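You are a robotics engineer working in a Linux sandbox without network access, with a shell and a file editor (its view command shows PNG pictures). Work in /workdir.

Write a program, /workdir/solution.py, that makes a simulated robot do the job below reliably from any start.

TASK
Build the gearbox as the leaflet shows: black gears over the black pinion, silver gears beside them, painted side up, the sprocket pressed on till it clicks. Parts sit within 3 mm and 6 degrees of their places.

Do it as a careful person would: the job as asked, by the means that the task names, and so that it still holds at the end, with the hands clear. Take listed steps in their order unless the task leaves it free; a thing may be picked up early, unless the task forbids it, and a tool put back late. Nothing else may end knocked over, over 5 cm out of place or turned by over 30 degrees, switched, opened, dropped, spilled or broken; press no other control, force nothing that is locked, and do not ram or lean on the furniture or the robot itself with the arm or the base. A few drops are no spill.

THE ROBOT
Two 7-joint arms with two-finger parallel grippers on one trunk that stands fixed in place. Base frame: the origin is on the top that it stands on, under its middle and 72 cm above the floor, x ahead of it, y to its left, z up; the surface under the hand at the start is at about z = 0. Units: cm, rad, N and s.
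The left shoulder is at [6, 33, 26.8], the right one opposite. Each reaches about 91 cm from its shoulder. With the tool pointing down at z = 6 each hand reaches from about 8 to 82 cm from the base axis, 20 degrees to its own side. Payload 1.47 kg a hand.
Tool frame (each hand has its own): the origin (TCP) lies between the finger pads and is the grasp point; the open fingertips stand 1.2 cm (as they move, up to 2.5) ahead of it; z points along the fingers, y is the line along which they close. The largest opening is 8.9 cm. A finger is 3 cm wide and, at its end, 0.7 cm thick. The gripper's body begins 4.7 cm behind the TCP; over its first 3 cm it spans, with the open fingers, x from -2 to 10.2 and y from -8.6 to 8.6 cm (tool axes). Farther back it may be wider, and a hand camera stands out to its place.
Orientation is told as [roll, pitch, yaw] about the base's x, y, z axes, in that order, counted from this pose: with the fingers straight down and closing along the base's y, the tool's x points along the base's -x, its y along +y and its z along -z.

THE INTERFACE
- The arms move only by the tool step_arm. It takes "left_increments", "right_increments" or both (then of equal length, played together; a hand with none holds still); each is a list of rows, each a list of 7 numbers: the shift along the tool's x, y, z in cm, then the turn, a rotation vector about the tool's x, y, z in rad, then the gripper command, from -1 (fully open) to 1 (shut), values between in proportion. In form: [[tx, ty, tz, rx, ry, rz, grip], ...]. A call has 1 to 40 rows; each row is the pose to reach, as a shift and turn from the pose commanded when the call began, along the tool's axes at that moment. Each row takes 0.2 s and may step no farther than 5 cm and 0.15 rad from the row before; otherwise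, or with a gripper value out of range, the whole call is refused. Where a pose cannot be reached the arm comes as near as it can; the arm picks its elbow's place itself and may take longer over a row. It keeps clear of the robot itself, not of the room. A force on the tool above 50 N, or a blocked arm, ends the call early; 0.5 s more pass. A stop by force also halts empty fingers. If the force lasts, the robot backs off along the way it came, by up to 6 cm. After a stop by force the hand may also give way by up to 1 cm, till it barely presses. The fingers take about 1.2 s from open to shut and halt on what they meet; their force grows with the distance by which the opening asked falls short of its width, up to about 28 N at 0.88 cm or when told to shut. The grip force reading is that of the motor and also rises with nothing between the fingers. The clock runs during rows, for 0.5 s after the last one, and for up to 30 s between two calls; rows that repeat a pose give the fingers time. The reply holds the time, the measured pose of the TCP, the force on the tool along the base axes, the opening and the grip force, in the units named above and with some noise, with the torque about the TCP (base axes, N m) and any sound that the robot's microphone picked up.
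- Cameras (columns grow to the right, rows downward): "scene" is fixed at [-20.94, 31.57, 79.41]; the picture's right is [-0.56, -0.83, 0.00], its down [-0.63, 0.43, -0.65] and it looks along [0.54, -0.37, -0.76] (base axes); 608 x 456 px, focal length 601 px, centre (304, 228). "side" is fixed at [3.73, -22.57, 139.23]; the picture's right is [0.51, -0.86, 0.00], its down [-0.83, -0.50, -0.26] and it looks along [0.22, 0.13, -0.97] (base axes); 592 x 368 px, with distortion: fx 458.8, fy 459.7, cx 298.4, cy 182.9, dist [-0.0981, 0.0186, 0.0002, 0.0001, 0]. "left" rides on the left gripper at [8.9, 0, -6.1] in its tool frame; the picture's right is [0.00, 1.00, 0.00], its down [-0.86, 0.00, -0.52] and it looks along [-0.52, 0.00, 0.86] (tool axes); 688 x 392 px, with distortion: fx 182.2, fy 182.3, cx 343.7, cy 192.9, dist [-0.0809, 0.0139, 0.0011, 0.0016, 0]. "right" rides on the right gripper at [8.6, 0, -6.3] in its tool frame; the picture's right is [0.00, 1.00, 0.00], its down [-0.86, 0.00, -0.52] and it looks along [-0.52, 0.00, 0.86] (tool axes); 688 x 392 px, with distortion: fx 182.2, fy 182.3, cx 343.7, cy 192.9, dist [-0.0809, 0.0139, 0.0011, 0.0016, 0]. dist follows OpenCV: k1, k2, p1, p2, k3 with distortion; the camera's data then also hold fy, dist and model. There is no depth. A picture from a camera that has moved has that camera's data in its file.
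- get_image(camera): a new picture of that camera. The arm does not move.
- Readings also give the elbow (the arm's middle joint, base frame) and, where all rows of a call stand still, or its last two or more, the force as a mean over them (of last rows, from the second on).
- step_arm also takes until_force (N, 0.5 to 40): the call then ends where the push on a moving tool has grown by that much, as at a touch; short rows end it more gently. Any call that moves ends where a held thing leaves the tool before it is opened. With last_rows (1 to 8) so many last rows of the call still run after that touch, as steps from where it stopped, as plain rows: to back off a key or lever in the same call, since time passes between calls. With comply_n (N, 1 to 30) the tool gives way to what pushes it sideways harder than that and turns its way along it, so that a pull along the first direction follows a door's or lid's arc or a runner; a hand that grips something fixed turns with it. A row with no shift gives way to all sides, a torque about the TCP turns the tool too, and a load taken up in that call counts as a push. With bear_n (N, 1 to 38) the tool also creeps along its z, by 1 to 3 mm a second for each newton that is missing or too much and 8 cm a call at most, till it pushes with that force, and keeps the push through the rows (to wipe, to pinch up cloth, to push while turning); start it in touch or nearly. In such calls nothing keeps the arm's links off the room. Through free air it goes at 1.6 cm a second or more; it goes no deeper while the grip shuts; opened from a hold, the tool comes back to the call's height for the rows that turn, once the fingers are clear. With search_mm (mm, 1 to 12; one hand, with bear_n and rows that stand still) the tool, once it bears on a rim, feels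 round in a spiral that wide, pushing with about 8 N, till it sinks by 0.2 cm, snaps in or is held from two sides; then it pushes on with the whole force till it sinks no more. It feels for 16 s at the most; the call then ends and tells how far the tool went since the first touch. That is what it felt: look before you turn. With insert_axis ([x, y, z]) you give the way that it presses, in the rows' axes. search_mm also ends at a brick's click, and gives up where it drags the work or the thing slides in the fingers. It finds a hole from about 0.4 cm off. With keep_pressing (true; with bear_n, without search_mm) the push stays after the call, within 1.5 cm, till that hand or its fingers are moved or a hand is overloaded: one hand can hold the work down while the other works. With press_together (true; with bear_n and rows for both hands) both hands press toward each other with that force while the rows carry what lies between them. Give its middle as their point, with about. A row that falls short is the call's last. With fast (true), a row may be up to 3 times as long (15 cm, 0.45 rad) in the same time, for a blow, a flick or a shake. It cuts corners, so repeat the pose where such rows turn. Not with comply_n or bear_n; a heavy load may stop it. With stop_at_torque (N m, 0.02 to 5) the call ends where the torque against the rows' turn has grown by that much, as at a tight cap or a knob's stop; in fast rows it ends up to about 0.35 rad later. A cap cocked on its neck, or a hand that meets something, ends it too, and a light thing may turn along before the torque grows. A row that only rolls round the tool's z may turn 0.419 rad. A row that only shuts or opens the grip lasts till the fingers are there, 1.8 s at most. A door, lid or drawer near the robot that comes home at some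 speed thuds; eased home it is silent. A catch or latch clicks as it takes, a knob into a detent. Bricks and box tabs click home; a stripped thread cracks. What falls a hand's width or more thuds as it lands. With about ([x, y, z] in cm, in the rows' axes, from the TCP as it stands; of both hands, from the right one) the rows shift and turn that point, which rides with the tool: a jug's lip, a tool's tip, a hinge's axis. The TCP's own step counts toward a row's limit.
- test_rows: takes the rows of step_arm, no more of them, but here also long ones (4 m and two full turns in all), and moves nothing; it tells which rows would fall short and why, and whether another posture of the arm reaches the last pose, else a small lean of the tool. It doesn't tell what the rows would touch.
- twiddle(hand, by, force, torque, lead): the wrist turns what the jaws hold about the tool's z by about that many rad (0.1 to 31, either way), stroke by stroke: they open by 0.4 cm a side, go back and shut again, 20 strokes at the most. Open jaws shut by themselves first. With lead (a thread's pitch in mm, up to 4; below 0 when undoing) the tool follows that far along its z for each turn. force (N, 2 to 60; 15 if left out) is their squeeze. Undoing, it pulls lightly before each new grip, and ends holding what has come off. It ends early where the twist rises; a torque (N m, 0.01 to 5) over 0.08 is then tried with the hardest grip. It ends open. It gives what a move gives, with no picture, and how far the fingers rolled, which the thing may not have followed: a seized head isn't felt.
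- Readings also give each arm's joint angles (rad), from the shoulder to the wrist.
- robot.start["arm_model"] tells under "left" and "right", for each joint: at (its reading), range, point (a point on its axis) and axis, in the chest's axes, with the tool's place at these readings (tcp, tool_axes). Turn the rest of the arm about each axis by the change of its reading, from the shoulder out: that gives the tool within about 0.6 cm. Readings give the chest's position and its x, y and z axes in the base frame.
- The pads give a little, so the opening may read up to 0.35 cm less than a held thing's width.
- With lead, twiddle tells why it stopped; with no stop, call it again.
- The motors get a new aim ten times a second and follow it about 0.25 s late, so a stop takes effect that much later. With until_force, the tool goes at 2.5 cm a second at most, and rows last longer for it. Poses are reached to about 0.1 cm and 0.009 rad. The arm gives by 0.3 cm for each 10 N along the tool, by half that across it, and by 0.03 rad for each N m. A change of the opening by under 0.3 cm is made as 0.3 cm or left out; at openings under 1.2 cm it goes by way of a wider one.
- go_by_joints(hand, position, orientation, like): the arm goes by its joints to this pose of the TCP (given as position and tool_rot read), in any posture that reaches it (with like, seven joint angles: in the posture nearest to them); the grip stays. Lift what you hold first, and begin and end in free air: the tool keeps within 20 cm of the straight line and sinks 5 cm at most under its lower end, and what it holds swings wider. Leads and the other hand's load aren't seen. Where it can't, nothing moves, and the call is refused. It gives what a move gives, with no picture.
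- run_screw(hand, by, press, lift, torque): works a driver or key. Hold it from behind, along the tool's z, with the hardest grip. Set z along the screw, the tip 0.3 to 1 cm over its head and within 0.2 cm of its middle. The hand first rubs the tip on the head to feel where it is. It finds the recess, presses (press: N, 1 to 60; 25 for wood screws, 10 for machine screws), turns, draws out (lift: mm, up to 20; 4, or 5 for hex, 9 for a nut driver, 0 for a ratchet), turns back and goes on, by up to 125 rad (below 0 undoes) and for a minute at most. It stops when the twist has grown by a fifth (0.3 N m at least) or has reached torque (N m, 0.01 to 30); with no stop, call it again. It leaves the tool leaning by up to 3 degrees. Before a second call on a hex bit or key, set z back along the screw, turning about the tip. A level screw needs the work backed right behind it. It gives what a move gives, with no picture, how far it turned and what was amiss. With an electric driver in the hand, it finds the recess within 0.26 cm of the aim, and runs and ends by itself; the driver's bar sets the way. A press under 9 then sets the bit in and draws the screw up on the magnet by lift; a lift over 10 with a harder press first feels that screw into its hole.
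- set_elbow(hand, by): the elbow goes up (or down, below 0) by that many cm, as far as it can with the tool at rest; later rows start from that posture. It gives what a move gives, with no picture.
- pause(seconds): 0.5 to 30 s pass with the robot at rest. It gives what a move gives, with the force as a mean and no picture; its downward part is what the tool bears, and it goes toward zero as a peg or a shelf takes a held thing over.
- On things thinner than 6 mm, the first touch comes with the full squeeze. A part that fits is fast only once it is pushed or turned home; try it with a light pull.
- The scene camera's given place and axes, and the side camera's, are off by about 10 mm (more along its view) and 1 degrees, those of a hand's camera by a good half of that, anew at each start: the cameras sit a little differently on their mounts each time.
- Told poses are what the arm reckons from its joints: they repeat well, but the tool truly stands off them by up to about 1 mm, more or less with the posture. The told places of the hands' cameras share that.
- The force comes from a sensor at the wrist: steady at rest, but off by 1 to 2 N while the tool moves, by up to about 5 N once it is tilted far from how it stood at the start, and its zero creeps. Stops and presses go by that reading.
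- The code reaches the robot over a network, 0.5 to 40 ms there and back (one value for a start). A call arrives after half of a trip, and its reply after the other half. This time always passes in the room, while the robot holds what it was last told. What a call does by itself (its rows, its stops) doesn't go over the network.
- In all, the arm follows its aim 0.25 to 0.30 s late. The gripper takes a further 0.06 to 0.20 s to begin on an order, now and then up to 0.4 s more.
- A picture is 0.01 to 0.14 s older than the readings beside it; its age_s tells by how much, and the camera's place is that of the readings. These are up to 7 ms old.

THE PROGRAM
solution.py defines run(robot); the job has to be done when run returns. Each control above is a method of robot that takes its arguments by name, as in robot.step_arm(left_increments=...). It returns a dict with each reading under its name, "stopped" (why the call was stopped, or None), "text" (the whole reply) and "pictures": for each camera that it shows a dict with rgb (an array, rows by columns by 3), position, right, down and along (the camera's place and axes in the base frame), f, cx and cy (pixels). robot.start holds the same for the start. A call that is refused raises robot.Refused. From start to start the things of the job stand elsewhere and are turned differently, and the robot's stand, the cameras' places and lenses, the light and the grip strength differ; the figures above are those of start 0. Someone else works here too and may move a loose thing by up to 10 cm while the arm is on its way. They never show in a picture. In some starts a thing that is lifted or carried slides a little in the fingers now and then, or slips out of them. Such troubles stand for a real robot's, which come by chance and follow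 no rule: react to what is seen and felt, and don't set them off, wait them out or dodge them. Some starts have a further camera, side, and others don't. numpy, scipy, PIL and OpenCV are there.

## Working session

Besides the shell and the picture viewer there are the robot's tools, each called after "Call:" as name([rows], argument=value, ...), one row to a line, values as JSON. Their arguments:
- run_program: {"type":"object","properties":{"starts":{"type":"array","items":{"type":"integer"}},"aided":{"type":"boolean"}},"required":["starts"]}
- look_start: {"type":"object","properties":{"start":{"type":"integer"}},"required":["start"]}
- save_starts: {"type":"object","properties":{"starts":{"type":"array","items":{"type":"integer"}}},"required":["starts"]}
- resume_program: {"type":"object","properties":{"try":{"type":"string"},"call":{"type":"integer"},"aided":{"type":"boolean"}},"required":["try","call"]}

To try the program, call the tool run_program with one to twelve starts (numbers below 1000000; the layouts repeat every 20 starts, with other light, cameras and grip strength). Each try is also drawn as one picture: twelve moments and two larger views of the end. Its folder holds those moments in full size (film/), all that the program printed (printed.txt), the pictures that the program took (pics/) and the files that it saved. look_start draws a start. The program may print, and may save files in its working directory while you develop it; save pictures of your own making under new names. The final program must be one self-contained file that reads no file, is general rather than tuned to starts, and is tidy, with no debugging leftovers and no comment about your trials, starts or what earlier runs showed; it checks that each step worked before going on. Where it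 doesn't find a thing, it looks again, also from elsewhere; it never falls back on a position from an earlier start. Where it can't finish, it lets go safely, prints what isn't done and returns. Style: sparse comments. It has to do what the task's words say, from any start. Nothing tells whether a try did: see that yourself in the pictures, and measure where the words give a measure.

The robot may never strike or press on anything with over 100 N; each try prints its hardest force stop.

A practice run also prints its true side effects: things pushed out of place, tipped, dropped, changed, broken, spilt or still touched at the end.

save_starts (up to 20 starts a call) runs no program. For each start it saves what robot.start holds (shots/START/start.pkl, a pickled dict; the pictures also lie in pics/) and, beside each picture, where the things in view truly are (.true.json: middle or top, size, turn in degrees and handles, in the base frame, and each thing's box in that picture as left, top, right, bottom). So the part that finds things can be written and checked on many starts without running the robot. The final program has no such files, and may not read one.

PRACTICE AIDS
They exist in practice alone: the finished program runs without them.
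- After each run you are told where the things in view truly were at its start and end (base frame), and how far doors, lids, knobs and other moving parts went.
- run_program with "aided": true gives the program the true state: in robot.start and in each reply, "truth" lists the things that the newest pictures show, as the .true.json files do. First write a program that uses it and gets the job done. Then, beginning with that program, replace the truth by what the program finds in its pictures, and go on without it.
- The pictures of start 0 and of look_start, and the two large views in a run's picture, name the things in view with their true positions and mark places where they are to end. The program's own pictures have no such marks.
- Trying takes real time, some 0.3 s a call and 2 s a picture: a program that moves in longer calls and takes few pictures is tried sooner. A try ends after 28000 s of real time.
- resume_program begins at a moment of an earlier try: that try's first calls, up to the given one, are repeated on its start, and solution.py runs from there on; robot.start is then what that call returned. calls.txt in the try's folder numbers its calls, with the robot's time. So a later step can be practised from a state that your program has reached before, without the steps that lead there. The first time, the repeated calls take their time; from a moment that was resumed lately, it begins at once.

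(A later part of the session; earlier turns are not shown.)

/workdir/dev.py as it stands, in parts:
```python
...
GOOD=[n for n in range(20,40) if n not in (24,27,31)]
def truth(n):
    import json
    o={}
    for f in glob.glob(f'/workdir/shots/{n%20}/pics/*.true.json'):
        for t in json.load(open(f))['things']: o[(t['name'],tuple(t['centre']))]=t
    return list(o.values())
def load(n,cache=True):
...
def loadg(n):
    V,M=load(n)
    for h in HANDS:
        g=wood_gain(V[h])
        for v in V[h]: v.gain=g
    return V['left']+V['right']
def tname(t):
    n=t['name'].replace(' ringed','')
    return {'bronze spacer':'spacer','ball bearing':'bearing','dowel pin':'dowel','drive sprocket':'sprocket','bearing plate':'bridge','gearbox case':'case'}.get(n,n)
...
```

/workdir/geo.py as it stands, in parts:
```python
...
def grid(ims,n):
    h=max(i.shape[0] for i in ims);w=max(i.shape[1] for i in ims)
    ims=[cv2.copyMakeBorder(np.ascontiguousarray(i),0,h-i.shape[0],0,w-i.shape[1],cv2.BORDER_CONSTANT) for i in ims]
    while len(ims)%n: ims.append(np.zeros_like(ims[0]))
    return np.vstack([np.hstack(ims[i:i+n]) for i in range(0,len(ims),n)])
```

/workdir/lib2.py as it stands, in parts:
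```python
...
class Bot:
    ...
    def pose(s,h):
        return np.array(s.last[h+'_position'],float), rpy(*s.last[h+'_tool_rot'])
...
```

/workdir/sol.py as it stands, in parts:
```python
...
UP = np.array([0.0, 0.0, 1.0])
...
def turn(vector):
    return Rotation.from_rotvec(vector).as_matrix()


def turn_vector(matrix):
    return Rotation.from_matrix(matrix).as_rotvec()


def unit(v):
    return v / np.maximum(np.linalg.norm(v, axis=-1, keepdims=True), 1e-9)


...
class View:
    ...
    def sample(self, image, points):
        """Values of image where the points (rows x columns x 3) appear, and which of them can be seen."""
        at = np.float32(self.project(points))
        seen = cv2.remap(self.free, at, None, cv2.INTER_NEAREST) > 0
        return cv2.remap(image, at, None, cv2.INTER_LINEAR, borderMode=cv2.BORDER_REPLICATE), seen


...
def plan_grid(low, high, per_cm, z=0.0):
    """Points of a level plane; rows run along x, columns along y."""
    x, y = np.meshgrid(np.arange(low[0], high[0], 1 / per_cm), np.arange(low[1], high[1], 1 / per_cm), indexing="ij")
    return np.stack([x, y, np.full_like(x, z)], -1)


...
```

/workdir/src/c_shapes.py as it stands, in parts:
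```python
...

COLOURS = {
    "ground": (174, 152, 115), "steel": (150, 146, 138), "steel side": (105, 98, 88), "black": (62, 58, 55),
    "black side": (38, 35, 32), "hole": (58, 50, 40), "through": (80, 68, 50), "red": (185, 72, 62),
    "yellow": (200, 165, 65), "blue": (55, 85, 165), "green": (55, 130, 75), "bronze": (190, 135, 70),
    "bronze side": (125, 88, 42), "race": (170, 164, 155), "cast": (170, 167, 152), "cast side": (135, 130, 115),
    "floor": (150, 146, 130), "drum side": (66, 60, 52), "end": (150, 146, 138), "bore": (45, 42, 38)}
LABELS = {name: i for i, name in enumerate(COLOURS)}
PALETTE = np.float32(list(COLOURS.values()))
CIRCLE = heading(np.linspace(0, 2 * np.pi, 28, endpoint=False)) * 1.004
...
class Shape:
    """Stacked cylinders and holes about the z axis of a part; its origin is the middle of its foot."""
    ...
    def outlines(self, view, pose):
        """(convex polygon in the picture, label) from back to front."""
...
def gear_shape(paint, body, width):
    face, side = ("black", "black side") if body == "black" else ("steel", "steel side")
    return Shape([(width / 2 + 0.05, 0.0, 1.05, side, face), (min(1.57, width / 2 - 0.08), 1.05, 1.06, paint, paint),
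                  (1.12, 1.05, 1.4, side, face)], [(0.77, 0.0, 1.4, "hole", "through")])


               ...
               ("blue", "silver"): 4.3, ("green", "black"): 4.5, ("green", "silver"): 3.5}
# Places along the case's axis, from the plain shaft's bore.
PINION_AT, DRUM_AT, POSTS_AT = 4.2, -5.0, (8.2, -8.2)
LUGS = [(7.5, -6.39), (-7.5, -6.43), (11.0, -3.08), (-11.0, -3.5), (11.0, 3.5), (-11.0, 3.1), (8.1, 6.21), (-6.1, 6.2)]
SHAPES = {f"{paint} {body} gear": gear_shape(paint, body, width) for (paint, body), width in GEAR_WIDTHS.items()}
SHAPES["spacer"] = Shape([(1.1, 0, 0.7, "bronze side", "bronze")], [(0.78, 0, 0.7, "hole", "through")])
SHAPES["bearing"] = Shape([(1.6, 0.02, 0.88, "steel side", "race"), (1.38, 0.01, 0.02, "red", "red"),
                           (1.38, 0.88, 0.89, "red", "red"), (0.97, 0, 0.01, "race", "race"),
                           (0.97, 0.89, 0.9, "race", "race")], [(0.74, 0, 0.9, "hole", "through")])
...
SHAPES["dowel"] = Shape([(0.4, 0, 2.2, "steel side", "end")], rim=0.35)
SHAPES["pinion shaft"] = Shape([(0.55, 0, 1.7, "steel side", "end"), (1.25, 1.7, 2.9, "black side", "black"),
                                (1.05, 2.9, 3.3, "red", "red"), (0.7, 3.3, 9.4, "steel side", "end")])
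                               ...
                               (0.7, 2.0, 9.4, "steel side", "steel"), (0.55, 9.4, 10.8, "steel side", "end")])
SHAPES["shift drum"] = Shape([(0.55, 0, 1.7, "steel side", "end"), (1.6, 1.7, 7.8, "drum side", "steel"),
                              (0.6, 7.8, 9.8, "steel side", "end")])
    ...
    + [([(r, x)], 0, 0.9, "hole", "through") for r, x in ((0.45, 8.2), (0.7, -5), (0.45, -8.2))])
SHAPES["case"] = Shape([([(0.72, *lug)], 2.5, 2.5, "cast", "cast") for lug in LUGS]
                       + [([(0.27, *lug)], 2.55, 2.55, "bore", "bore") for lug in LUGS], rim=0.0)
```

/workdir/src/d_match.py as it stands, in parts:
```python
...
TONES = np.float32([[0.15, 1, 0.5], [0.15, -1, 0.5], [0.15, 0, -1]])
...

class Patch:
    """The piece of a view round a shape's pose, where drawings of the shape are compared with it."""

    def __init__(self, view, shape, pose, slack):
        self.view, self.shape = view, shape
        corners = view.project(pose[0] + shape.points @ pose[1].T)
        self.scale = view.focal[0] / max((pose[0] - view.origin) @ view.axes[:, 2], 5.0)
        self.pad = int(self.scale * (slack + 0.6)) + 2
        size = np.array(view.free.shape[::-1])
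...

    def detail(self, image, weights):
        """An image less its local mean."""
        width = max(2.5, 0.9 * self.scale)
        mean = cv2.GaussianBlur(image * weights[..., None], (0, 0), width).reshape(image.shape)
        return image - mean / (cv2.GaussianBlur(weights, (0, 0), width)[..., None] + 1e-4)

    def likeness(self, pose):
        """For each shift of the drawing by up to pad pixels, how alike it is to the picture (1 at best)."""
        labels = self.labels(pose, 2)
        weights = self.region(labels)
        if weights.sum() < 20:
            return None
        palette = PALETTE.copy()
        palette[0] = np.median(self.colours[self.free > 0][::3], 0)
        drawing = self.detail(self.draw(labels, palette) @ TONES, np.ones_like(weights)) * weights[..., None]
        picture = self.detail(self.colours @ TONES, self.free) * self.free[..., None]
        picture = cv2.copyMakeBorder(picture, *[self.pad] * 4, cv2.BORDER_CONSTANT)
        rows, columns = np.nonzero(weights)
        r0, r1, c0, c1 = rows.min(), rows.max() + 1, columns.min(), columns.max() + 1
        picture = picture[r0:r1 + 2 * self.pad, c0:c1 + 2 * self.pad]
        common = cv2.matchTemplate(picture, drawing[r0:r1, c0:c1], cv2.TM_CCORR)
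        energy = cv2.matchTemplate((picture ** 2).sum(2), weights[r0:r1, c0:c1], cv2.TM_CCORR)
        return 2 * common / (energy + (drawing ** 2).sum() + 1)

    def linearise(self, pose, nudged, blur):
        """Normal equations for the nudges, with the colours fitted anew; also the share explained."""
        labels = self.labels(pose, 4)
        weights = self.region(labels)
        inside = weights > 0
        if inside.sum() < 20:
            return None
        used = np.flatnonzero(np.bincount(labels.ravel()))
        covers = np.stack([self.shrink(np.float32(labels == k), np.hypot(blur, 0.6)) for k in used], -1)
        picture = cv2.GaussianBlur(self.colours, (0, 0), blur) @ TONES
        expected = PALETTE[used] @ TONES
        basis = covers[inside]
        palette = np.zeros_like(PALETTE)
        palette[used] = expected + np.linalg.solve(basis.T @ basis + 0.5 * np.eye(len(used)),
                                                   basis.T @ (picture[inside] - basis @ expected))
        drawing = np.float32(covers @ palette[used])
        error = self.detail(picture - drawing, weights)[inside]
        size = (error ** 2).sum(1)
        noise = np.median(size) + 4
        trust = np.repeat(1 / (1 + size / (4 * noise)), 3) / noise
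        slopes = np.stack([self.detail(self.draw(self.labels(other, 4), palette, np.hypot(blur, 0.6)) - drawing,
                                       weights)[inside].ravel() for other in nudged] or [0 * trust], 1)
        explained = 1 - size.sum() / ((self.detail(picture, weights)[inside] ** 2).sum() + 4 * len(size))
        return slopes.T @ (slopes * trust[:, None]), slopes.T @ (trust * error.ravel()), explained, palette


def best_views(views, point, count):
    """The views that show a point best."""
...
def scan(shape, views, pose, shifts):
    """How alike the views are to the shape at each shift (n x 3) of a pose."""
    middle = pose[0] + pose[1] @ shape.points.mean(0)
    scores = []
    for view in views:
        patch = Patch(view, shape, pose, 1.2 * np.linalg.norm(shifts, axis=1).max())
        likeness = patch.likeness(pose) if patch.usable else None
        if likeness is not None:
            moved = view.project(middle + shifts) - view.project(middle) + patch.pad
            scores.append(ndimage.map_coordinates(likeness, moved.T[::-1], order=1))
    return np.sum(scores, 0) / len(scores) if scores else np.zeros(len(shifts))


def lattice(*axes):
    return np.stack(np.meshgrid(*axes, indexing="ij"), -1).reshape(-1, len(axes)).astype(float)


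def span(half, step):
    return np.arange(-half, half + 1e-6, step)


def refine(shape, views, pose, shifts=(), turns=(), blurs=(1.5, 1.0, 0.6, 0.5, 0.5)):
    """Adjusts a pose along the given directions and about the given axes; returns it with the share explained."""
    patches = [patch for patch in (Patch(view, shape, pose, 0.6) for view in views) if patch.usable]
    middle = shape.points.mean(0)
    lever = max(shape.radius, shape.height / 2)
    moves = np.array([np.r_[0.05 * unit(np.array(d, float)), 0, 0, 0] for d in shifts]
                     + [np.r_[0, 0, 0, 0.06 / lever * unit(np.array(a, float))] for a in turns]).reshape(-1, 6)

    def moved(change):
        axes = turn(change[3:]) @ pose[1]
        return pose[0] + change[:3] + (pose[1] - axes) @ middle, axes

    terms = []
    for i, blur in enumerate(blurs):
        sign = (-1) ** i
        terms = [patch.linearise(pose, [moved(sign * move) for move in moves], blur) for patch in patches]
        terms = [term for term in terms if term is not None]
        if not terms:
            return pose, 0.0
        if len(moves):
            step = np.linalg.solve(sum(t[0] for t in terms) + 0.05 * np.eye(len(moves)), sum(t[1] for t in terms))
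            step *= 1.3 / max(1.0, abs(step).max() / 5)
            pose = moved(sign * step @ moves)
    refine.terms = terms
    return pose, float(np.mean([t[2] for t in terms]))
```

View /workdir/tmp/a.png

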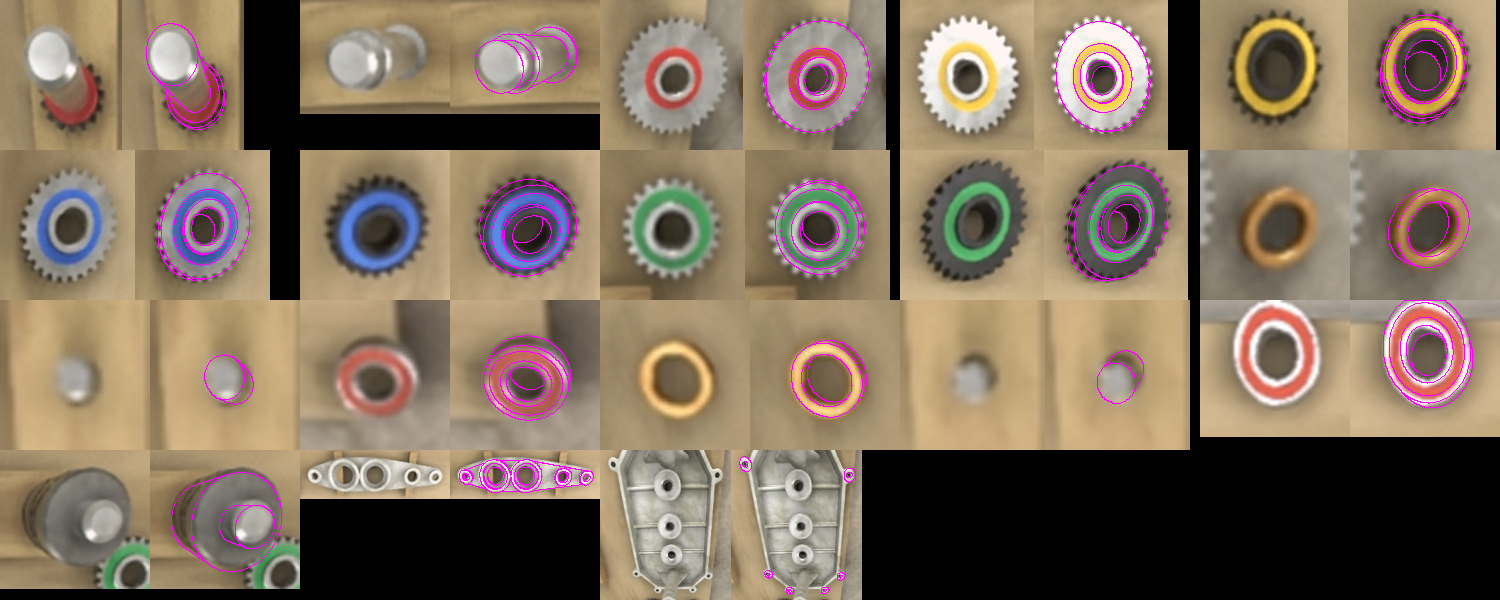

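View /workdir/start0/pics/000_scene.png

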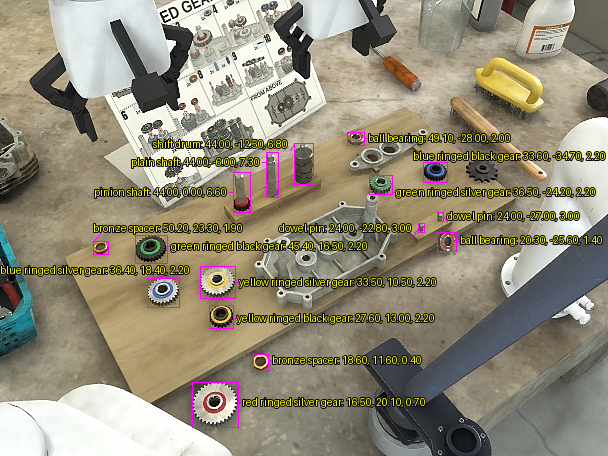

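View /workdir/tmp/m0.png

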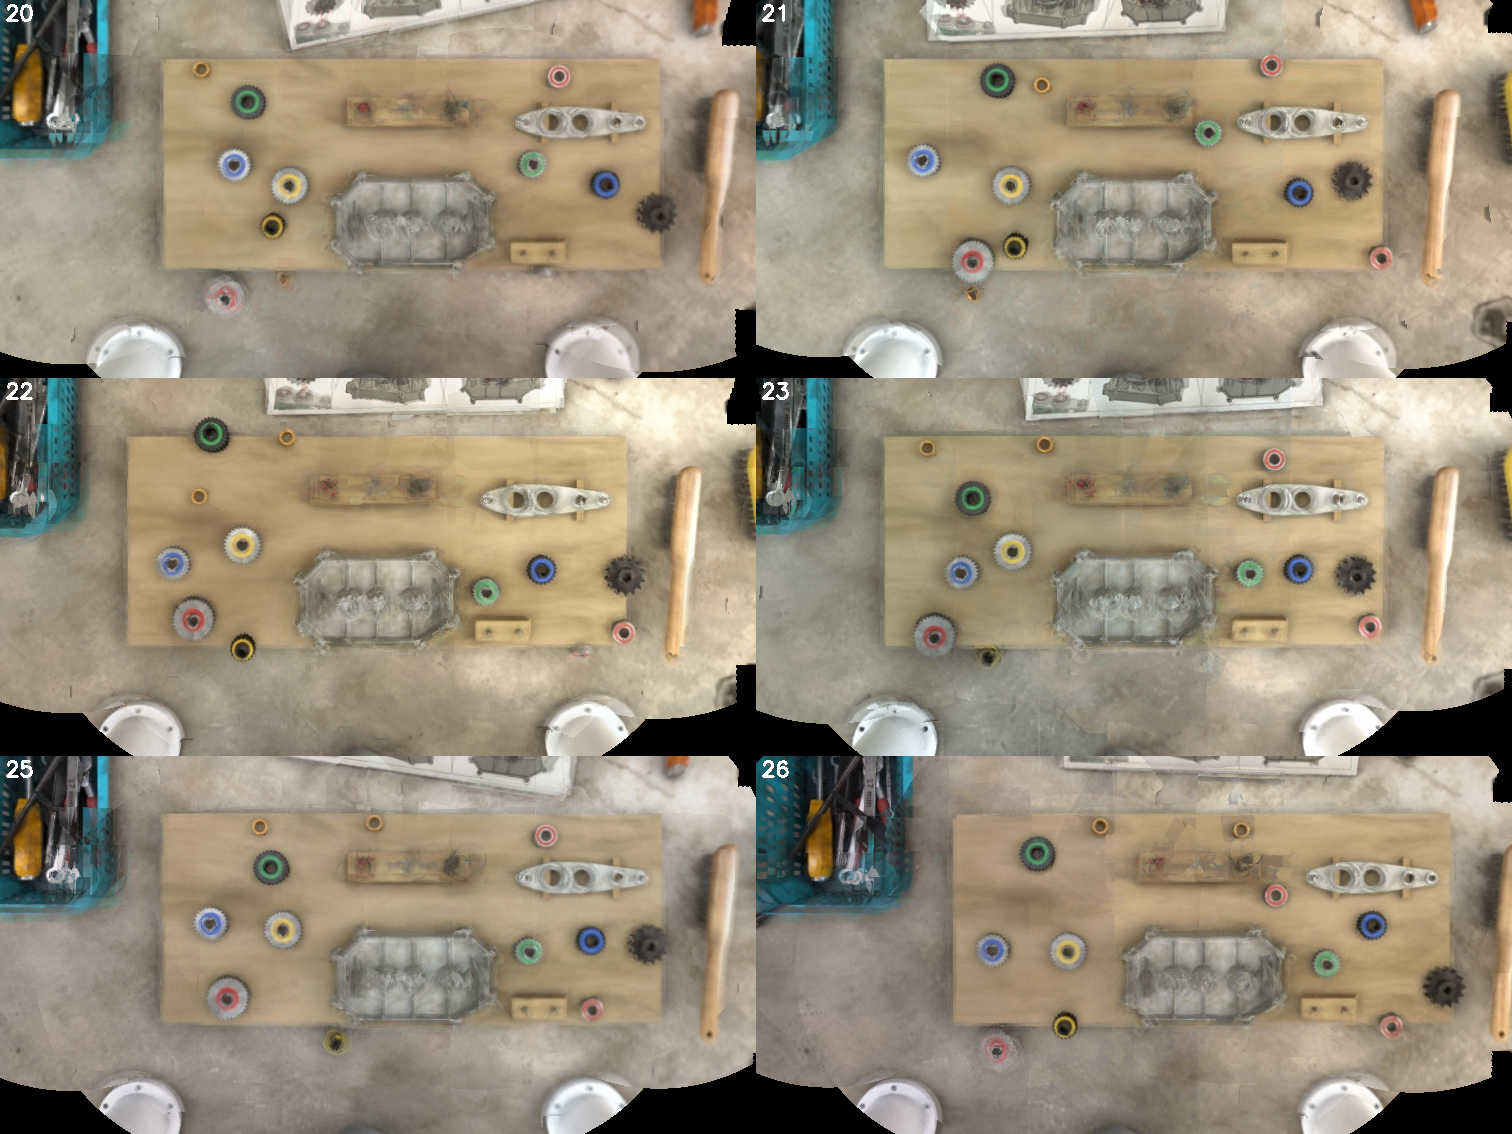

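```bash
cd /workdir && python3 -c "
from dev import *
for n in range(20):
    T=truth(n)
    print(n,len(T),'; '.join(f\"{tname(t)} {t['centre']} t{t['tilt']} y{t['yaw']}\" for t in T if t['tilt']>3 or tname(t) in('sprocket','case','bridge')))
"; sed -n 1,12p runs/019_start20/printed.txt; ls runs/019_start20
```

```text
0 16 bearing [20.3, -25.6, 1.4] t48 y82.0
1 16 
2 16 bearing [19.9, -31.3, 1.2] t37 y-81.0
3 16 
4 16 yellow black gear [20.2, 21.2, 1.6] t53 y-83.0; spacer [53.7, 29.2, 0.4] t180 y-147.0; bearing [20.2, -30.7, 1.3] t43 y-64.0
5 16 
6 16 
7 16 bearing [20.2, -24.7, 1.4] t43 y-77.0
8 16 bearing [15.3, -23.4, 1.4] t47 y123.0; spacer [49.6, 16.9, 0.4] t180 y-164.0
9 16 
10 16 bearing [20.2, -29.3, 1.4] t45 y91.0
11 16 red silver gear [19.6, 33.5, 1.7] t22 y165.0
12 16 
13 16 red silver gear [18.7, 28.8, 1.5] t18 y79.0; bearing [20.5, -28.3, 1.6] t62 y-23.0
14 16 spacer [53.0, -2.4, 1.1] t90 y-90.0; bearing [20.3, -27.4, 1.4] t48 y16.0
15 16 spacer [52.8, -3.4, 1.1] t90 y88.0; bearing [21.0, -47.7, 1.5] t51 y-1.0
16 16 yellow black gear [20.2, 14.6, 1.6] t55 y161.0; bearing [23.3, -40.5, 0.5] t180 y-149.0
17 16 
18 16 
19 16 
[0.983, 0.075, -0.096, 2.096, 0.01, 0.972, 0.883] [0.408, -1.14, -0.703, 2.822, -0.639, 1.389, 0.197]
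calls.txt
film
film.png
log.pkl
pics
printed.txt
solution.py
```

```bash
cd /workdir && python3 -c "
from dev import *
for r in ('005','006','012','016','018'):
    L=pickle.load(open(glob.glob(f'runs/{r}_start0/log.pkl')[0],'rb'))
    print(r,[(i,t,c[0]) for i,(t,c,p,x) in enumerate(L)])
"
```

```text
005 [(0, 'pinion pre', 'r'), (1, 'pinion grip', 'r'), (2, 'pinion hover', 'r'), (3, 'pinion in', 'r'), (4, 'pinion after', 'r'), (5, 'plain pre', 'r'), (6, 'plain grip', 'r'), (7, 'plain hover', 'r'), (8, 'plain in', 'r'), (9, 'plain after', 'r'), (10, 'red ringed pre', 'l'), (11, 'red ringed grip', 'l'), (12, 'red ringed hover', 'l'), (13, 'red ringed in', 'l'), (14, 'red ringed after', 'l'), (15, 'yellow ringed black pre', 'l'), (16, 'yellow ringed black grip', 'l'), (17, 'yellow ringed black hover', 'l'), (18, 'yellow ringed black in', 'l'), (19, 'yellow ringed black after', 'l'), (20, 'yellow ringed silver pre', 'l'), (21, 'yellow ringed silver grip', 'l'), (22, 'yellow ringed silver hover', 'l'), (23, 'yellow ringed silver in', 'l'), (24, 'yellow ringed silver after', 'l'), (25, 'blue ringed black pre', 'r'), (26, 'blue ringed black grip', 'r'), (27, 'blue ringed black hover', 'r'), (28, 'blue ringed black in', 'r'), (29, 'blue ringed black after', 'r'), (30, 'blue ringed silver pre', 'l'), (31, 'blue ringed silver grip', 'l'), (32, 'blue ringed silver hover', 'l'), (33, 'blue ringed silver in', 'l'), (34, 'blue ringed silver after', 'l'), (35, 'green ringed black pre', 'l'), (36, 'green ringed black grip', 'l'), (37, 'green ringed black hover', 'l'), (38, 'green ringed black in', 'l'), (39, 'green ringed black after', 'l'), (40, 'green ringed silver pre', 'r'), (41, 'green ringed silver grip', 'r'), (42, 'green ringed silver hover', 'r'), (43, 'green ringed silver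 in', 'r'), (44, 'green ringed silver after', 'r')]
006 [(0, 'pinion grip', 'r'), (1, 'pinion hover', 'r'), (2, 'pinion after', 'r'), (3, 'plain grip', 'r'), (4, 'plain hover', 'r'), (5, 'plain after', 'r'), (6, 'red ringed grip', 'r'), (7, 'red ringed hover', 'r'), (8, 'red ringed after', 'r'), (9, 'yellow ringed black grip', 'l'), (10, 'yellow ringed black hover', 'l'), (11, 'yellow ringed black after', 'l'), (12, 'yellow ringed silver grip', 'l'), (13, 'yellow ringed silver hover', 'l'), (14, 'yellow ringed silver after', 'l'), (15, 'blue ringed black grip', 'r'), (16, 'blue ringed black hover', 'r'), (17, 'blue ringed black after', 'r'), (18, 'blue ringed silver grip', 'l'), (19, 'blue ringed silver hover', 'l'), (20, 'blue ringed silver after', 'l'), (21, 'green ringed black grip', 'l'), (22, 'green ringed black hover', 'l'), (23, 'green ringed black after', 'l'), (24, 'green ringed silver grip', 'r'), (25, 'green ringed silver hover', 'r'), (26, 'green ringed silver after', 'r'), (27, 'spacer grip', 'l'), (28, 'spacer hover', 'l'), (29, 'spacer after', 'l'), (30, 'spacer grip', 'l'), (31, 'spacer hover', 'l'), (32, 'spacer after', 'l'), (33, 'dowel grip', 'r'), (34, 'dowel hover', 'r'), (35, 'dowel after', 'r'), (36, 'dowel grip', 'r'), (37, 'dowel hover', 'r'), (38, 'dowel after', 'r'), (39, 'drum grip', 'r'), (40, 'drum hover', 'r'), (41, 'drum after', 'r'), (42, 'bridge grip', 'r'), (43, 'bridge hover', 'r'), (44, 'bridge after', 'r'), (45, 'bearing grip', 'r'), (46, 'bearing hover', 'r'), (47, 'bearing after', 'r'), (48, 'sprocket grip', 'r'), (49, 'sprocket hover', 'r'), (50, 'sprocket after', 'r'), (51, 'end', 'r'), (52, 'finger', 'r'), (53, 'finger', 's')]
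012 [(0, 'dowel', 'r'), (1, 'dowel', 'r'), (2, 'dowel', 'r'), (3, 'dowel', 'r'), (4, 'drum', 'r'), (5, 'case', 'r'), (6, 'bridge hover', 'r'), (7, 'bridge low', 'r'), (8, 'bridge low', 's')]
016 [(0, 'pre', 'l'), (1, 'held', 'l'), (2, 'bearing', 'l'), (3, 'pre', 'r'), (4, 'held', 'r'), (5, 'bearing hover', 'r'), (6, 'bearing', 'r'), (7, 'bearing', 'r'), (8, 'bearing', 'r'), (9, 'shaft', 'r'), (10, 'sprocket', 'r'), (11, 'sprocket', 's'), (12, 'pre', 'r'), (13, 'held', 'r'), (14, 'sprocket hover', 'r'), (15, 'sprocket', 'r'), (16, 'sprocket', 'r'), (17, 'sprocket', 'r'), (18, 'plate', 'r')]
018 [(0, 'held', 'r'), (1, 'sprocket hover', 'r'), (2, 'sprocket', 'r'), (3, 'sprocket', 'r'), (4, 'sprocket', 'r'), (5, 'sprocket', 'r'), (6, 'plate', 'r'), (7, 'bearing', 'r')]
```

```bash
cd /workdir && python3 -c "
from dev import *
L=pickle.load(open('runs/006_start0/log.pkl','rb'))
M=pickle.load(open('runs/016_start0/log.pkl','rb'))
ims=[]
for e in [L[i] for i in (1,4,5,10,29,31,33,34,35,40,43,44)]+[M[i] for i in (5,8,14,17)]:
    a=np.ascontiguousarray(e[2]['rgb'][40:290,220:470,::-1]);a=cv2.resize(a,None,fx=1.5,fy=1.5,interpolation=cv2.INTER_CUBIC)
    cv2.putText(a,e[0]+' z%.1f'%e[3][e[1]+'_position'][2],(5,15),0,0.5,(0,0,255),1);ims.append(a)
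cv2.imwrite('tmp/a.png',grid(ims,4))
"
```

```text
(no output)
```

View /workdir/tmp/a.png

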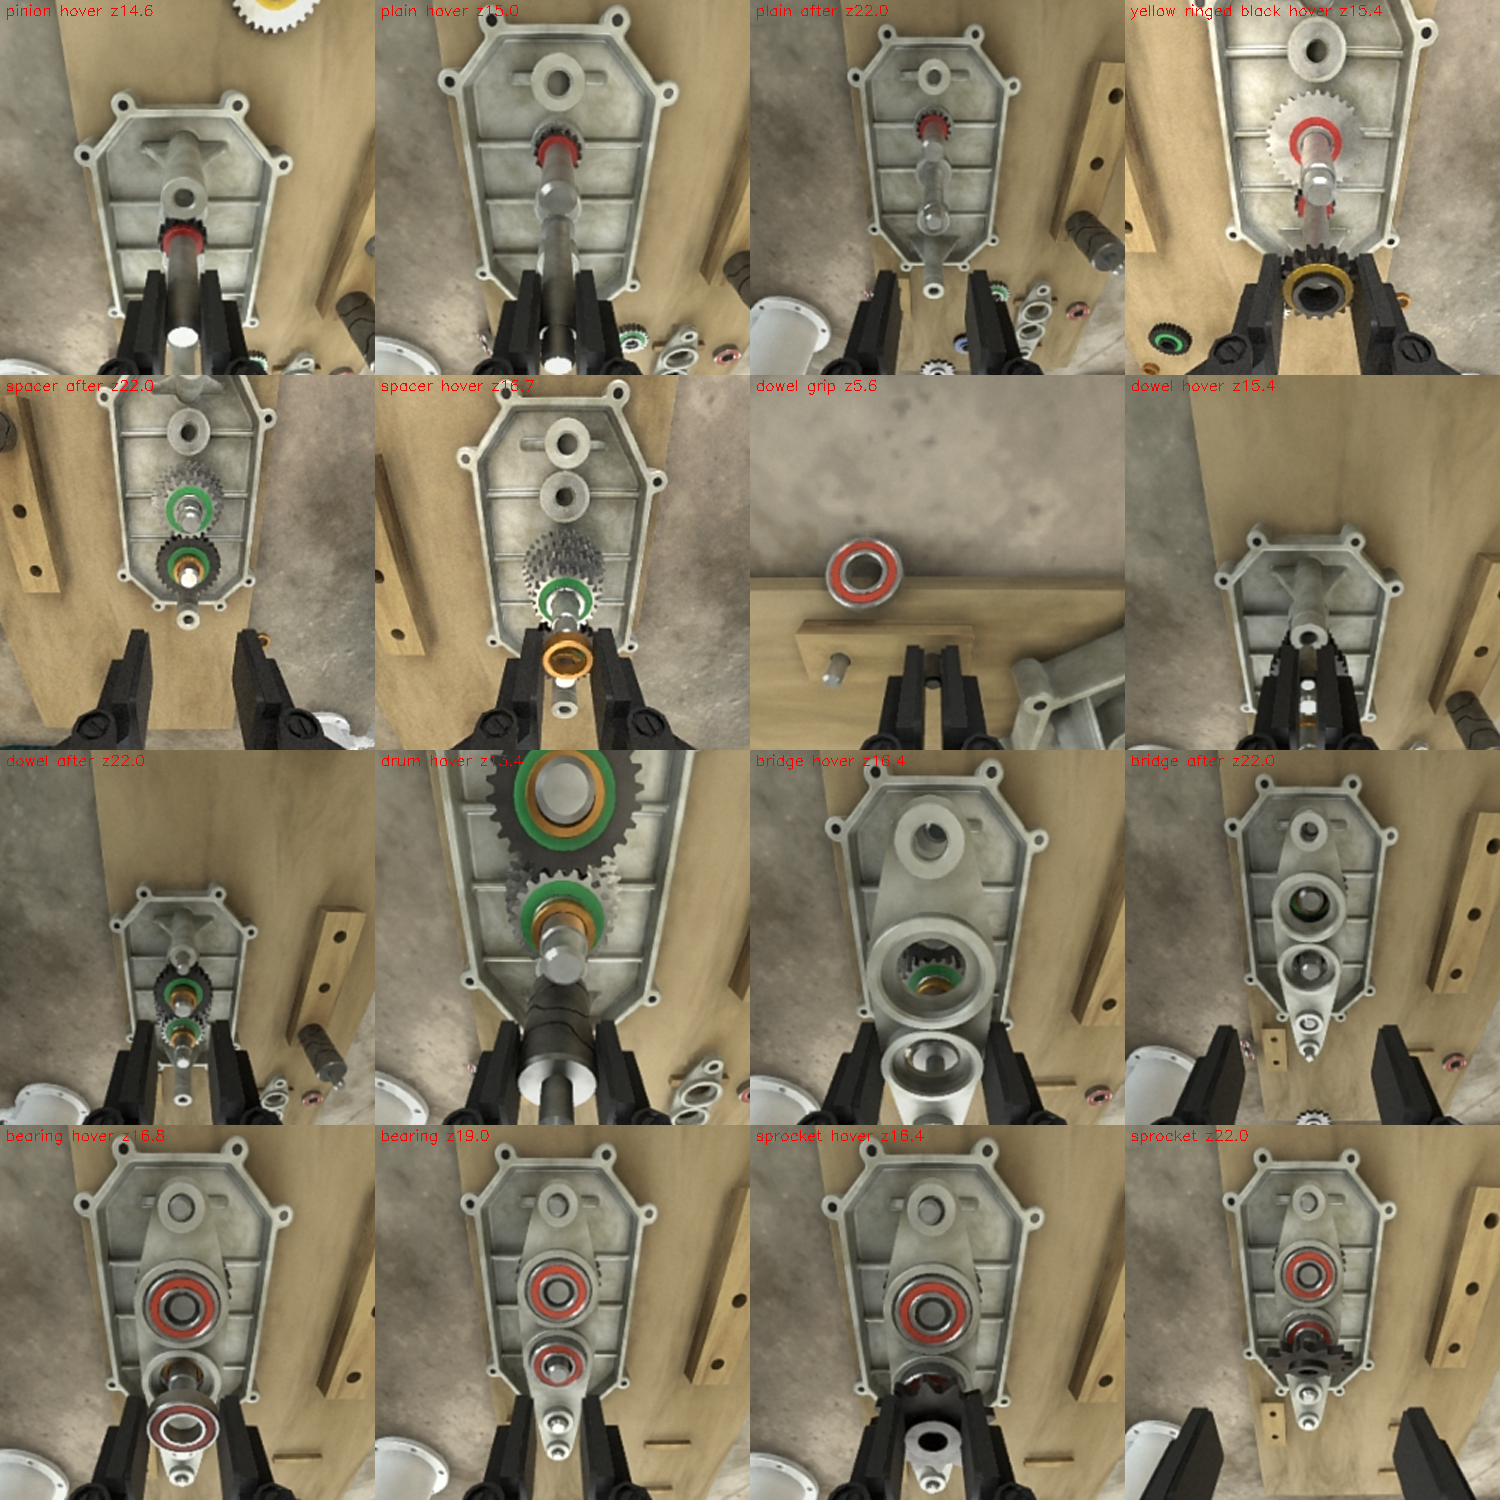

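```bash
cd /workdir && python3 - <<'EOF'
import re
s=open('src/c_shapes.py').read()
a=s.index('COLOURS = {');b=s.index('LABELS =')
s=s[:a]+'''COLOURS = {
    "ground": (174, 152, 115), "steel": (166, 163, 155), "steel side": (125, 113, 95), "teeth": (85, 80, 70),
    "end": (188, 186, 177), "black": (72, 71, 67), "black side": (40, 36, 30), "hole": (55, 50, 44),
    "through": (66, 58, 45), "red": (191, 72, 67), "seal": (196, 100, 88), "yellow": (232, 194, 84),
    "blue": (75, 110, 195), "green": (84, 163, 101), "bronze": (212, 158, 92), "bronze side": (109, 76, 36),
    "inside": (110, 90, 66), "race": (195, 183, 176), "drum side": (87, 76, 60), "cast": (205, 202, 190),
    "cast side": (123, 120, 107), "floor": (170, 168, 156), "bore": (60, 58, 55)}
'''+s[b:]
s=s.replace('else ("steel", "steel side")','else ("steel", "teeth")')
s=s.replace('[(0.78, 0, 0.7, "hole", "through")]','[(0.78, 0, 0.7, "bronze side", "inside")]')
s=s.replace('(1.38, 0.01, 0.02, "red", "red")','(1.38, 0.01, 0.02, "seal", "seal")').replace('(1.38, 0.88, 0.89, "red", "red")','(1.38, 0.88, 0.89, "seal", "seal")')
open('src/c_shapes.py','w').write(s)
s=open('src/d_match.py').read()
s=s.replace('    refine.terms = terms\n','').replace(', explained, palette',', explained')
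open('src/d_match.py','w').write(s)
EOF
cat > t.py <<'EOF'
from dev import *
V=loadg(20)
g=plan_grid((18,-22),(38,12),30,4.05)
tot=0;W=1e-6
for v in V:
    c,seen=v.sample(v.rgb,g);w=seen*(-unit(g-v.origin)[...,2])**20
    tot=tot+c*v.gain*w[...,None];W=W+w
m=np.clip(tot/W[...,None],0,255).astype(np.uint8)[:,:,::-1].copy()
B=np.array([28.5,-7.0])
for x in range(-12,13,2): cv2.line(m,(int((B[1]+x+22)*30),0),(int((B[1]+x+22)*30),12),(0,0,255),1)
cv2.imwrite('tmp/a.png',m)
p,e=refine(SHAPES['case'],best_views(V,np.array([28.5,-7,4]),5),(np.array([28.5,-7,1.5]),turn(UP*np.pi/2)),np.eye(3),[UP]);print(p,e)
EOF
python3 t.py
```

```text
(array([28.45, -6.99,  1.43]), array([[ 0., -1.,  0.],
       [ 1.,  0.,  0.],
       [ 0.,  0.,  1.]])) 0.6809248328208923
```

View /workdir/tmp/a.png

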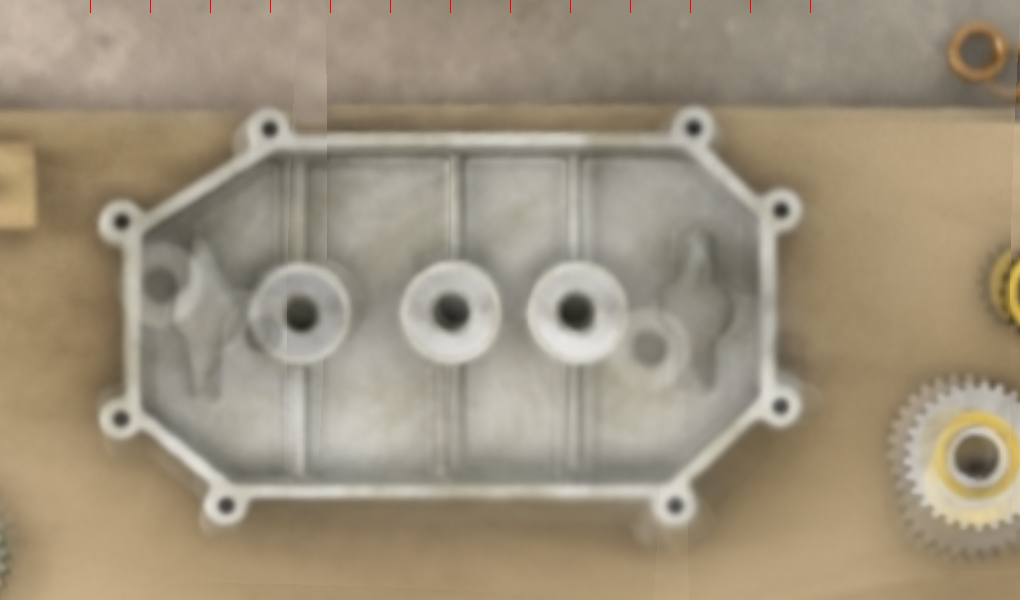

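```bash
cd /workdir && python3 - <<'EOF'
s=open('src/c_shapes.py').read()
a=s.index('SHAPES["case"]')
s=s[:a]+'''LUG_PRISMS = [([(r, *lug)], z, z, colour, colour) for lug in LUGS
              for r, z, colour in ((0.72, 2.52, "cast"), (0.27, 2.55, "bore"))]
SHAPES["lugs"] = Shape(LUG_PRISMS, rim=0.0)
SHAPES["case"] = Shape(
    [([(0.25, 0.96 * x, 0.93 * y) for x, y in LUGS], 0, 2.5, "cast side", "cast"),
     ([(0.1, 0.93 * x, 0.88 * y) for x, y in LUGS], 2.51, 2.51, "floor", "floor")] + LUG_PRISMS
    + [([(r, x)], z, z, colour, colour) for x in (PINION_AT, 0, DRUM_AT)
       for r, z, colour in ((1.65, 2.65, "cast"), (0.6, 2.7, "bore"))])
'''
open('src/c_shapes.py','w').write(s)
EOF
cat > src/e_find.py <<'EOF'


# ---------------------------------------------------------------- finding things

BOARD_TOP = 1.5
RACKED = {"pinion shaft": 9.4, "plain shaft": 10.8, "shift drum": 7.8, "dowel": 2.2}


class Thing:
    def __init__(self, name, pose, score=0.0):
        self.name, self.shape, self.pose, self.score = name, SHAPES[name], pose, score

    @property
    def middle(self):
        return self.pose[0] + self.pose[1][:, 2] * self.shape.height / 2

    @property
    def points(self):
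        return self.pose[0] + self.shape.points @ self.pose[1].T

    @property
    def tilt(self):
        return np.arccos(np.clip(self.pose[1][2, 2], -1, 1))


class Plan:
    """The views laid onto a level plane and blended, the steepest counting most."""
    PER_CM = 5

    def __init__(self, views, low, high, z):
        self.grid = plan_grid(low, high, self.PER_CM, z)
        self.origin = np.array([0, 0, 1e4])
        total, weight = np.zeros(self.grid.shape, np.float32), np.zeros(self.grid.shape[:2], np.float32)
        for view in views:
            first = np.maximum(np.int32((view.origin[:2] - low - 24) * self.PER_CM), 0)
            last = np.maximum(np.int32((view.origin[:2] - low + 24) * self.PER_CM), 0)
            window = np.s_[first[0]:last[0], first[1]:last[1]]
            if self.grid[window].size:
                colours, seen = view.sample(view.rgb, self.grid[window])
                share = seen * np.maximum(-unit(self.grid[window] - view.origin)[..., 2] - 0.55, 0) ** 4
                total[window] += colours * view.gain * share[..., None]
                weight[window] += share
        self.seen = np.float32(weight > 1e-4)
        self.colours = total / (weight[..., None] + 1e-9)
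        self.picture = detail(self.colours @ TONES, self.seen, 1.2 * self.PER_CM) * self.seen[..., None]

    def project(self, points):
        return points[:, 1::-1] * self.PER_CM

    def likeness(self, shape, axes):
        """How alike the plan is to the shape from above, with the shape's origin at each cell."""
        half = int((shape.radius + 2) * self.PER_CM)
        labels = np.zeros((4 * (2 * half + 1),) * 2, np.uint8)
        for polygon, label in shape.outlines(self, (np.zeros(3), axes)):
            cv2.fillConvexPoly(labels, np.int32(((polygon + half + 0.5) * 4 - 0.5).round()), label)
        drawing = cv2.resize(PALETTE[labels] @ TONES, None, fx=0.25, fy=0.25, interpolation=cv2.INTER_AREA)
        weights = np.float32(ndimage.binary_dilation(labels[2::4, 2::4], iterations=3))
        drawing = detail(cv2.GaussianBlur(drawing, (0, 0), 0.8), np.ones_like(weights), 1.2 * self.PER_CM)
        return likeness(cv2.copyMakeBorder(self.picture, *[half] * 4, cv2.BORDER_CONSTANT), drawing, weights)

    def peaks(self, values, count):
        """Places (x, y) of the highest peaks, and their values."""
        rows, columns = np.nonzero(values == ndimage.maximum_filter(values, 2 * self.PER_CM + 1))
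        best = np.argsort(-values[rows, columns])[:count]
        return list(zip(self.grid[rows[best], columns[best], :2], values[rows[best], columns[best]]))


def verify(name, views, pose, reach=0.6, rise=0.0, count=4):
    """The best match of a shape near a pose."""
    thing = Thing(name, pose)
    shifts = lattice(span(reach, 0.15), span(reach, 0.15), span(rise, 0.3))
    scores = scan(thing.shape, best_views(views, thing.middle, count), pose, shifts)
    return Thing(name, (pose[0] + shifts[scores.argmax()], pose[1]), scores.max())


class Finder:
    """Looks for parts within a rectangle of the table."""

    def __init__(self, views, low, high):
        self.views, self.low, self.high, self.plans = views, np.array(low), np.array(high), {}

    def plan(self, z):
        z = round(z * 2) / 2
        if z not in self.plans:
            self.plans[z] = Plan(self.views, self.low, self.high, z)
        return self.plans[z]

    def oblong(self, name, foot):
        """The case or the bridge, upright at any turn."""
        shape, found = SHAPES[name], []
        plan = self.plan(foot + shape.height - 0.1)
        for angle in np.radians(np.arange(0, 360, 5)):
            found += [(value, place, angle) for place, value in plan.peaks(plan.likeness(shape, turn(angle * UP)), 1)]
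        found.sort(key=lambda entry: -entry[0])
        return max((verify(name, self.views, (np.r_[place, foot], turn((angle + more) * UP)))
                    for _, place, angle in found[:4] for more in (-0.03, 0, 0.03)), key=lambda thing: thing.score)

    def upright(self, name):
        """Sightings of a round part that stands on the table, on the board or in a rack."""
        shape, found = SHAPES[name], []
        for foot in (BOARD_TOP + 0.4,) if name in RACKED else (0.0, BOARD_TOP):
            plan = self.plan(foot + RACKED.get(name, min(shape.height, 1.05)))
            for place, _ in plan.peaks(plan.likeness(shape, np.eye(3)), 12 if name in RACKED else 4):
                found.append(verify(name, self.views, (np.r_[place, foot], np.eye(3))))
        return sorted(found, key=lambda thing: -thing.score)
EOF
python3 - <<'EOF'
s=open('/workdir/src/d_match.py').read()
a=s.index('    def detail(self, image, weights):');b=s.index('    def likeness(self, pose):')
s=s[:a]+'''    def detail(self, image, weights):
        return detail(image, weights, max(2.5, 0.9 * self.scale))

'''+s[b:]
s=s.replace('''class Patch:''','''def detail(image, weights, width):
    """An image less its local mean."""
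    mean = cv2.GaussianBlur(image * weights[..., None], (0, 0), width)
    return image - mean / (cv2.GaussianBlur(weights, (0, 0), width)[..., None] + 1e-4)


def likeness(picture, drawing, weights):
    """For each place of a drawing in a picture, how alike they are (1 at best)."""
    drawing = drawing * weights[..., None]
    energy = cv2.matchTemplate((picture ** 2).sum(2), weights, cv2.TM_CCORR)
    return 2 * cv2.matchTemplate(picture, drawing, cv2.TM_CCORR) / (energy + (drawing ** 2).sum() + 1)


class Patch:''')
s=s.replace('''np.ones_like(weights)) * weights[..., None]
        picture = self''','''np.ones_like(weights))
        picture = self''')
a=s.index('        picture = picture[r0:r1 + 2');b=s.index('    def linearise')
s=s[:a]+'''        return likeness(picture[r0:r1 + 2 * self.pad, c0:c1 + 2 * self.pad], drawing[r0:r1, c0:c1],
                        weights[r0:r1, c0:c1])

'''+s[b:]
s=s.replace('''        likeness = patch.likeness(pose) if patch.usable else None
        if likeness is not None:''','''        alike = patch.likeness(pose) if patch.usable else None
        if alike is not None:''').replace('map_coordinates(likeness,','map_coordinates(alike,')
s=s.replace('"""For each shift of the drawing by up to pad pixels, how alike it is to the picture (1 at best)."""','"""The likeness for each shift of the drawing by up to pad pixels."""')
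open('/workdir/src/d_match.py','w').write(s)
EOF
cat > t.py <<'EOF'
from dev import *
from multiprocessing import Pool
cv2.setNumThreads(1)
NAMES=[k for k in SHAPES if k not in('case','lugs','bridge')]
def job(n):
    V=loadg(n);T=truth(n);t0=time.time()
    F=Finder(V,(8,-56),(58,50));out=[]
    for name,foot in(('case',1.5),('bridge',2.3)):
        t=F.oblong(name,foot);out.append(f'{name} {t.pose[0]} {np.degrees(turn_vector(t.pose[1])[2]):.0f} {t.score:.2f}')
    t1=time.time();R={}
    for name in NAMES:
        S=F.upright(name);tr=[t for t in T if tname(t)==name]
        if name=='sprocket': tr=[{'centre':S[0].middle,'tilt':0}]
        good=[max([s.score for s in S if np.linalg.norm(s.middle-t['centre'])<0.6],default=0) for t in tr if t['tilt'] in(0,180)]
        bad=[s for s in S if all(np.linalg.norm(s.middle[:2]-t['centre'][:2])>2 for t in tr)]
        free=[s for s in bad if all(np.linalg.norm(s.middle[:2]-t['centre'][:2])>2 for t in T)]
        R[name]=(good,bad[0].score if bad else 0,free[0].score if free else 0)
    return n,out,R,t1-t0,time.time()-t1
with Pool(2) as p: A=p.map(job,GOOD)
for n,out,R,a,b in A: print(n,out,round(a,1),round(b,1))
for name in NAMES:
    print(name,'\n good',np.sort(np.concatenate([R[name][0] for _,_,R,_,_ in A]))[:12],'\n bad ',np.sort([R[name][1] for _,_,R,_,_ in A])[::-1][:4],'free',np.sort([R[name][2] for _,_,R,_,_ in A])[::-1][:4])
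EOF
OMP_NUM_THREADS=1 python3 t.py
```

```text
20 ['case [28.4 -7.   1.5] 90 0.62', 'bridge [ 42.4 -31.    2.3] 90 0.71'] 7.2 3.4
21 ['case [28.4  -2.15  1.5 ] 90 0.57', 'bridge [ 42.25 -26.2    2.3 ] 90 0.66'] 10.2 4.9
22 ['case [28.4 -2.   1.5] 90 0.55', 'bridge [ 42.55 -26.     2.3 ] 90 0.70'] 14.7 4.0
23 ['case [28.45 -2.05  1.5 ] 90 0.52', 'bridge [ 42.45 -26.2    2.3 ] 90 0.67'] 8.5 3.7
25 ['case [28.6  -7.15  1.5 ] 90 0.56', 'bridge [ 42.45 -31.2    2.3 ] 90 0.70'] 8.3 4.5
26 ['case [ 28.45 -12.     1.5 ] 90 0.60', 'bridge [ 42.45 -36.     2.3 ] 90 0.70'] 11.6 4.4
28 ['case [23.4  3.   1.5] 90 0.57', 'bridge [ 37.4 -21.    2.3] 90 0.67'] 8.6 3.7
29 ['case [ 28.4 -12.    1.5] 90 0.55', 'bridge [ 42.4  -36.05   2.3 ] 90 0.68'] 9.8 3.1
30 ['case [ 28.4 -12.    1.5] 90 0.56', 'bridge [ 42.4 -36.    2.3] 90 0.71'] 6.4 2.8
32 ['case [ 28.6 -12.    1.5] 90 0.53', 'bridge [ 42.6 -36.    2.3] 90 0.66'] 11.8 3.3
33 ['case [28.45 -2.05  1.5 ] 90 0.55', 'bridge [ 42.45 -26.2    2.3 ] 90 0.70'] 8.7 3.2
34 ['case [28.45 -2.15  1.5 ] 90 0.54', 'bridge [ 42.6 -26.2   2.3] 90 0.71'] 6.6 3.2
35 ['case [ 28.4 -12.    1.5] 90 0.60', 'bridge [ 42.4  -35.85   2.3 ] 90 0.70'] 7.5 3.8
36 ['case [28.6 -2.   1.5] 90 0.56', 'bridge [ 42.45 -26.2    2.3 ] 90 0.71'] 7.3 8.1
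37 ['case [28.6 -2.   1.5] 90 0.55', 'bridge [ 42.6 -26.    2.3] 90 0.68'] 7.8 3.4
38 ['case [28.4  8.   1.5] 90 0.59', 'bridge [ 42.4 -16.    2.3] 90 0.74'] 6.4 3.1
39 ['case [28.45 -7.15  1.5 ] 90 0.57', 'bridge [ 42.45 -31.2    2.3 ] 90 0.70'] 12.3 3.5
red silver gear 
 good [0.78 0.79 0.82 0.82 0.85 0.86 0.86 0.86 0.87 0.87 0.87 0.88] 
 bad  [0.62 0.6  0.6  0.59] free [0.2  0.09 0.03 0.  ]
yellow black gear 
 good [0.73 0.75 0.78 0.78 0.78 0.8  0.8  0.81 0.81 0.81 0.82 0.82] 
 bad  [0.68 0.66 0.65 0.64] free [0.2  0.17 0.16 0.12]
yellow silver gear 
 good [0.77 0.81 0.84 0.84 0.84 0.84 0.85 0.86 0.86 0.86 0.86 0.86] 
 bad  [0.75 0.75 0.74 0.73] free [0.21 0.21 0.21 0.2 ]
blue black gear 
 good [0.89 0.9  0.9  0.9  0.9  0.91 0.91 0.91 0.91 0.91 0.92 0.92] 
 bad  [0.78 0.77 0.75 0.74] free [0.1  0.1  0.09 0.08]
blue silver gear 
 good [0.81 0.81 0.83 0.83 0.84 0.84 0.84 0.85 0.85 0.86 0.86 0.86] 
 bad  [0.84 0.84 0.83 0.83] free [0.09 0.04 0.04 0.04]
green black gear 
 good [0.79 0.81 0.83 0.85 0.86 0.86 0.86 0.86 0.87 0.87 0.89 0.89] 
 bad  [0.76 0.74 0.74 0.73] free [0.28 0.28 0.28 0.28]
green silver gear 
 good [0.83 0.84 0.84 0.85 0.86 0.86 0.87 0.87 0.87 0.89 0.89 0.89] 
 bad  [0.75 0.74 0.74 0.73] free [0. 0. 0. 0.]
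spacer 
 good [0.62 0.64 0.67 0.69 0.71 0.72 0.74 0.74 0.75 0.76 0.76 0.76] 
 bad  [0.4  0.38 0.38 0.38] free [0.4  0.38 0.38 0.37]
bearing 
 good [0.66 0.74 0.77 0.8  0.82 0.82 0.82 0.82 0.83 0.83 0.83 0.84] 
 bad  [0.58 0.57 0.57 0.56] free [0.12 0.09 0.08 0.08]
sprocket 
 good [0.38 0.5  0.53 0.53 0.54 0.55 0.57 0.58 0.59 0.59 0.63 0.66] 
 bad  [0.38 0.38 0.37 0.37] free [0.33 0.32 0.32 0.31]
dowel 
 good [0.55 0.58 0.64 0.65 0.65 0.66 0.66 0.66 0.66 0.66 0.67 0.68] 
 bad  [0.53 0.5  0.49 0.46] free [0.39 0.34 0.32 0.31]
pinion shaft 
 good [0.72 0.75 0.75 0.75 0.75 0.75 0.76 0.76 0.77 0.77 0.77 0.78] 
 bad  [0.21 0.2  0.19 0.17] free [0.21 0.2  0.17 0.11]
plain shaft 
 good [0.   0.48 0.53 0.57 0.57 0.61 0.62 0.64 0.64 0.65 0.66 0.66] 
 bad  [0.23 0.22 0.22 0.22] free [0.19 0.19 0.18 0.18]
shift drum 
 good [0.56 0.56 0.58 0.58 0.61 0.61 0.62 0.62 0.63 0.63 0.63 0.64] 
 bad  [0.17 0.17 0.17 0.15] free [0.17 0.15 0.14 0.12]
```

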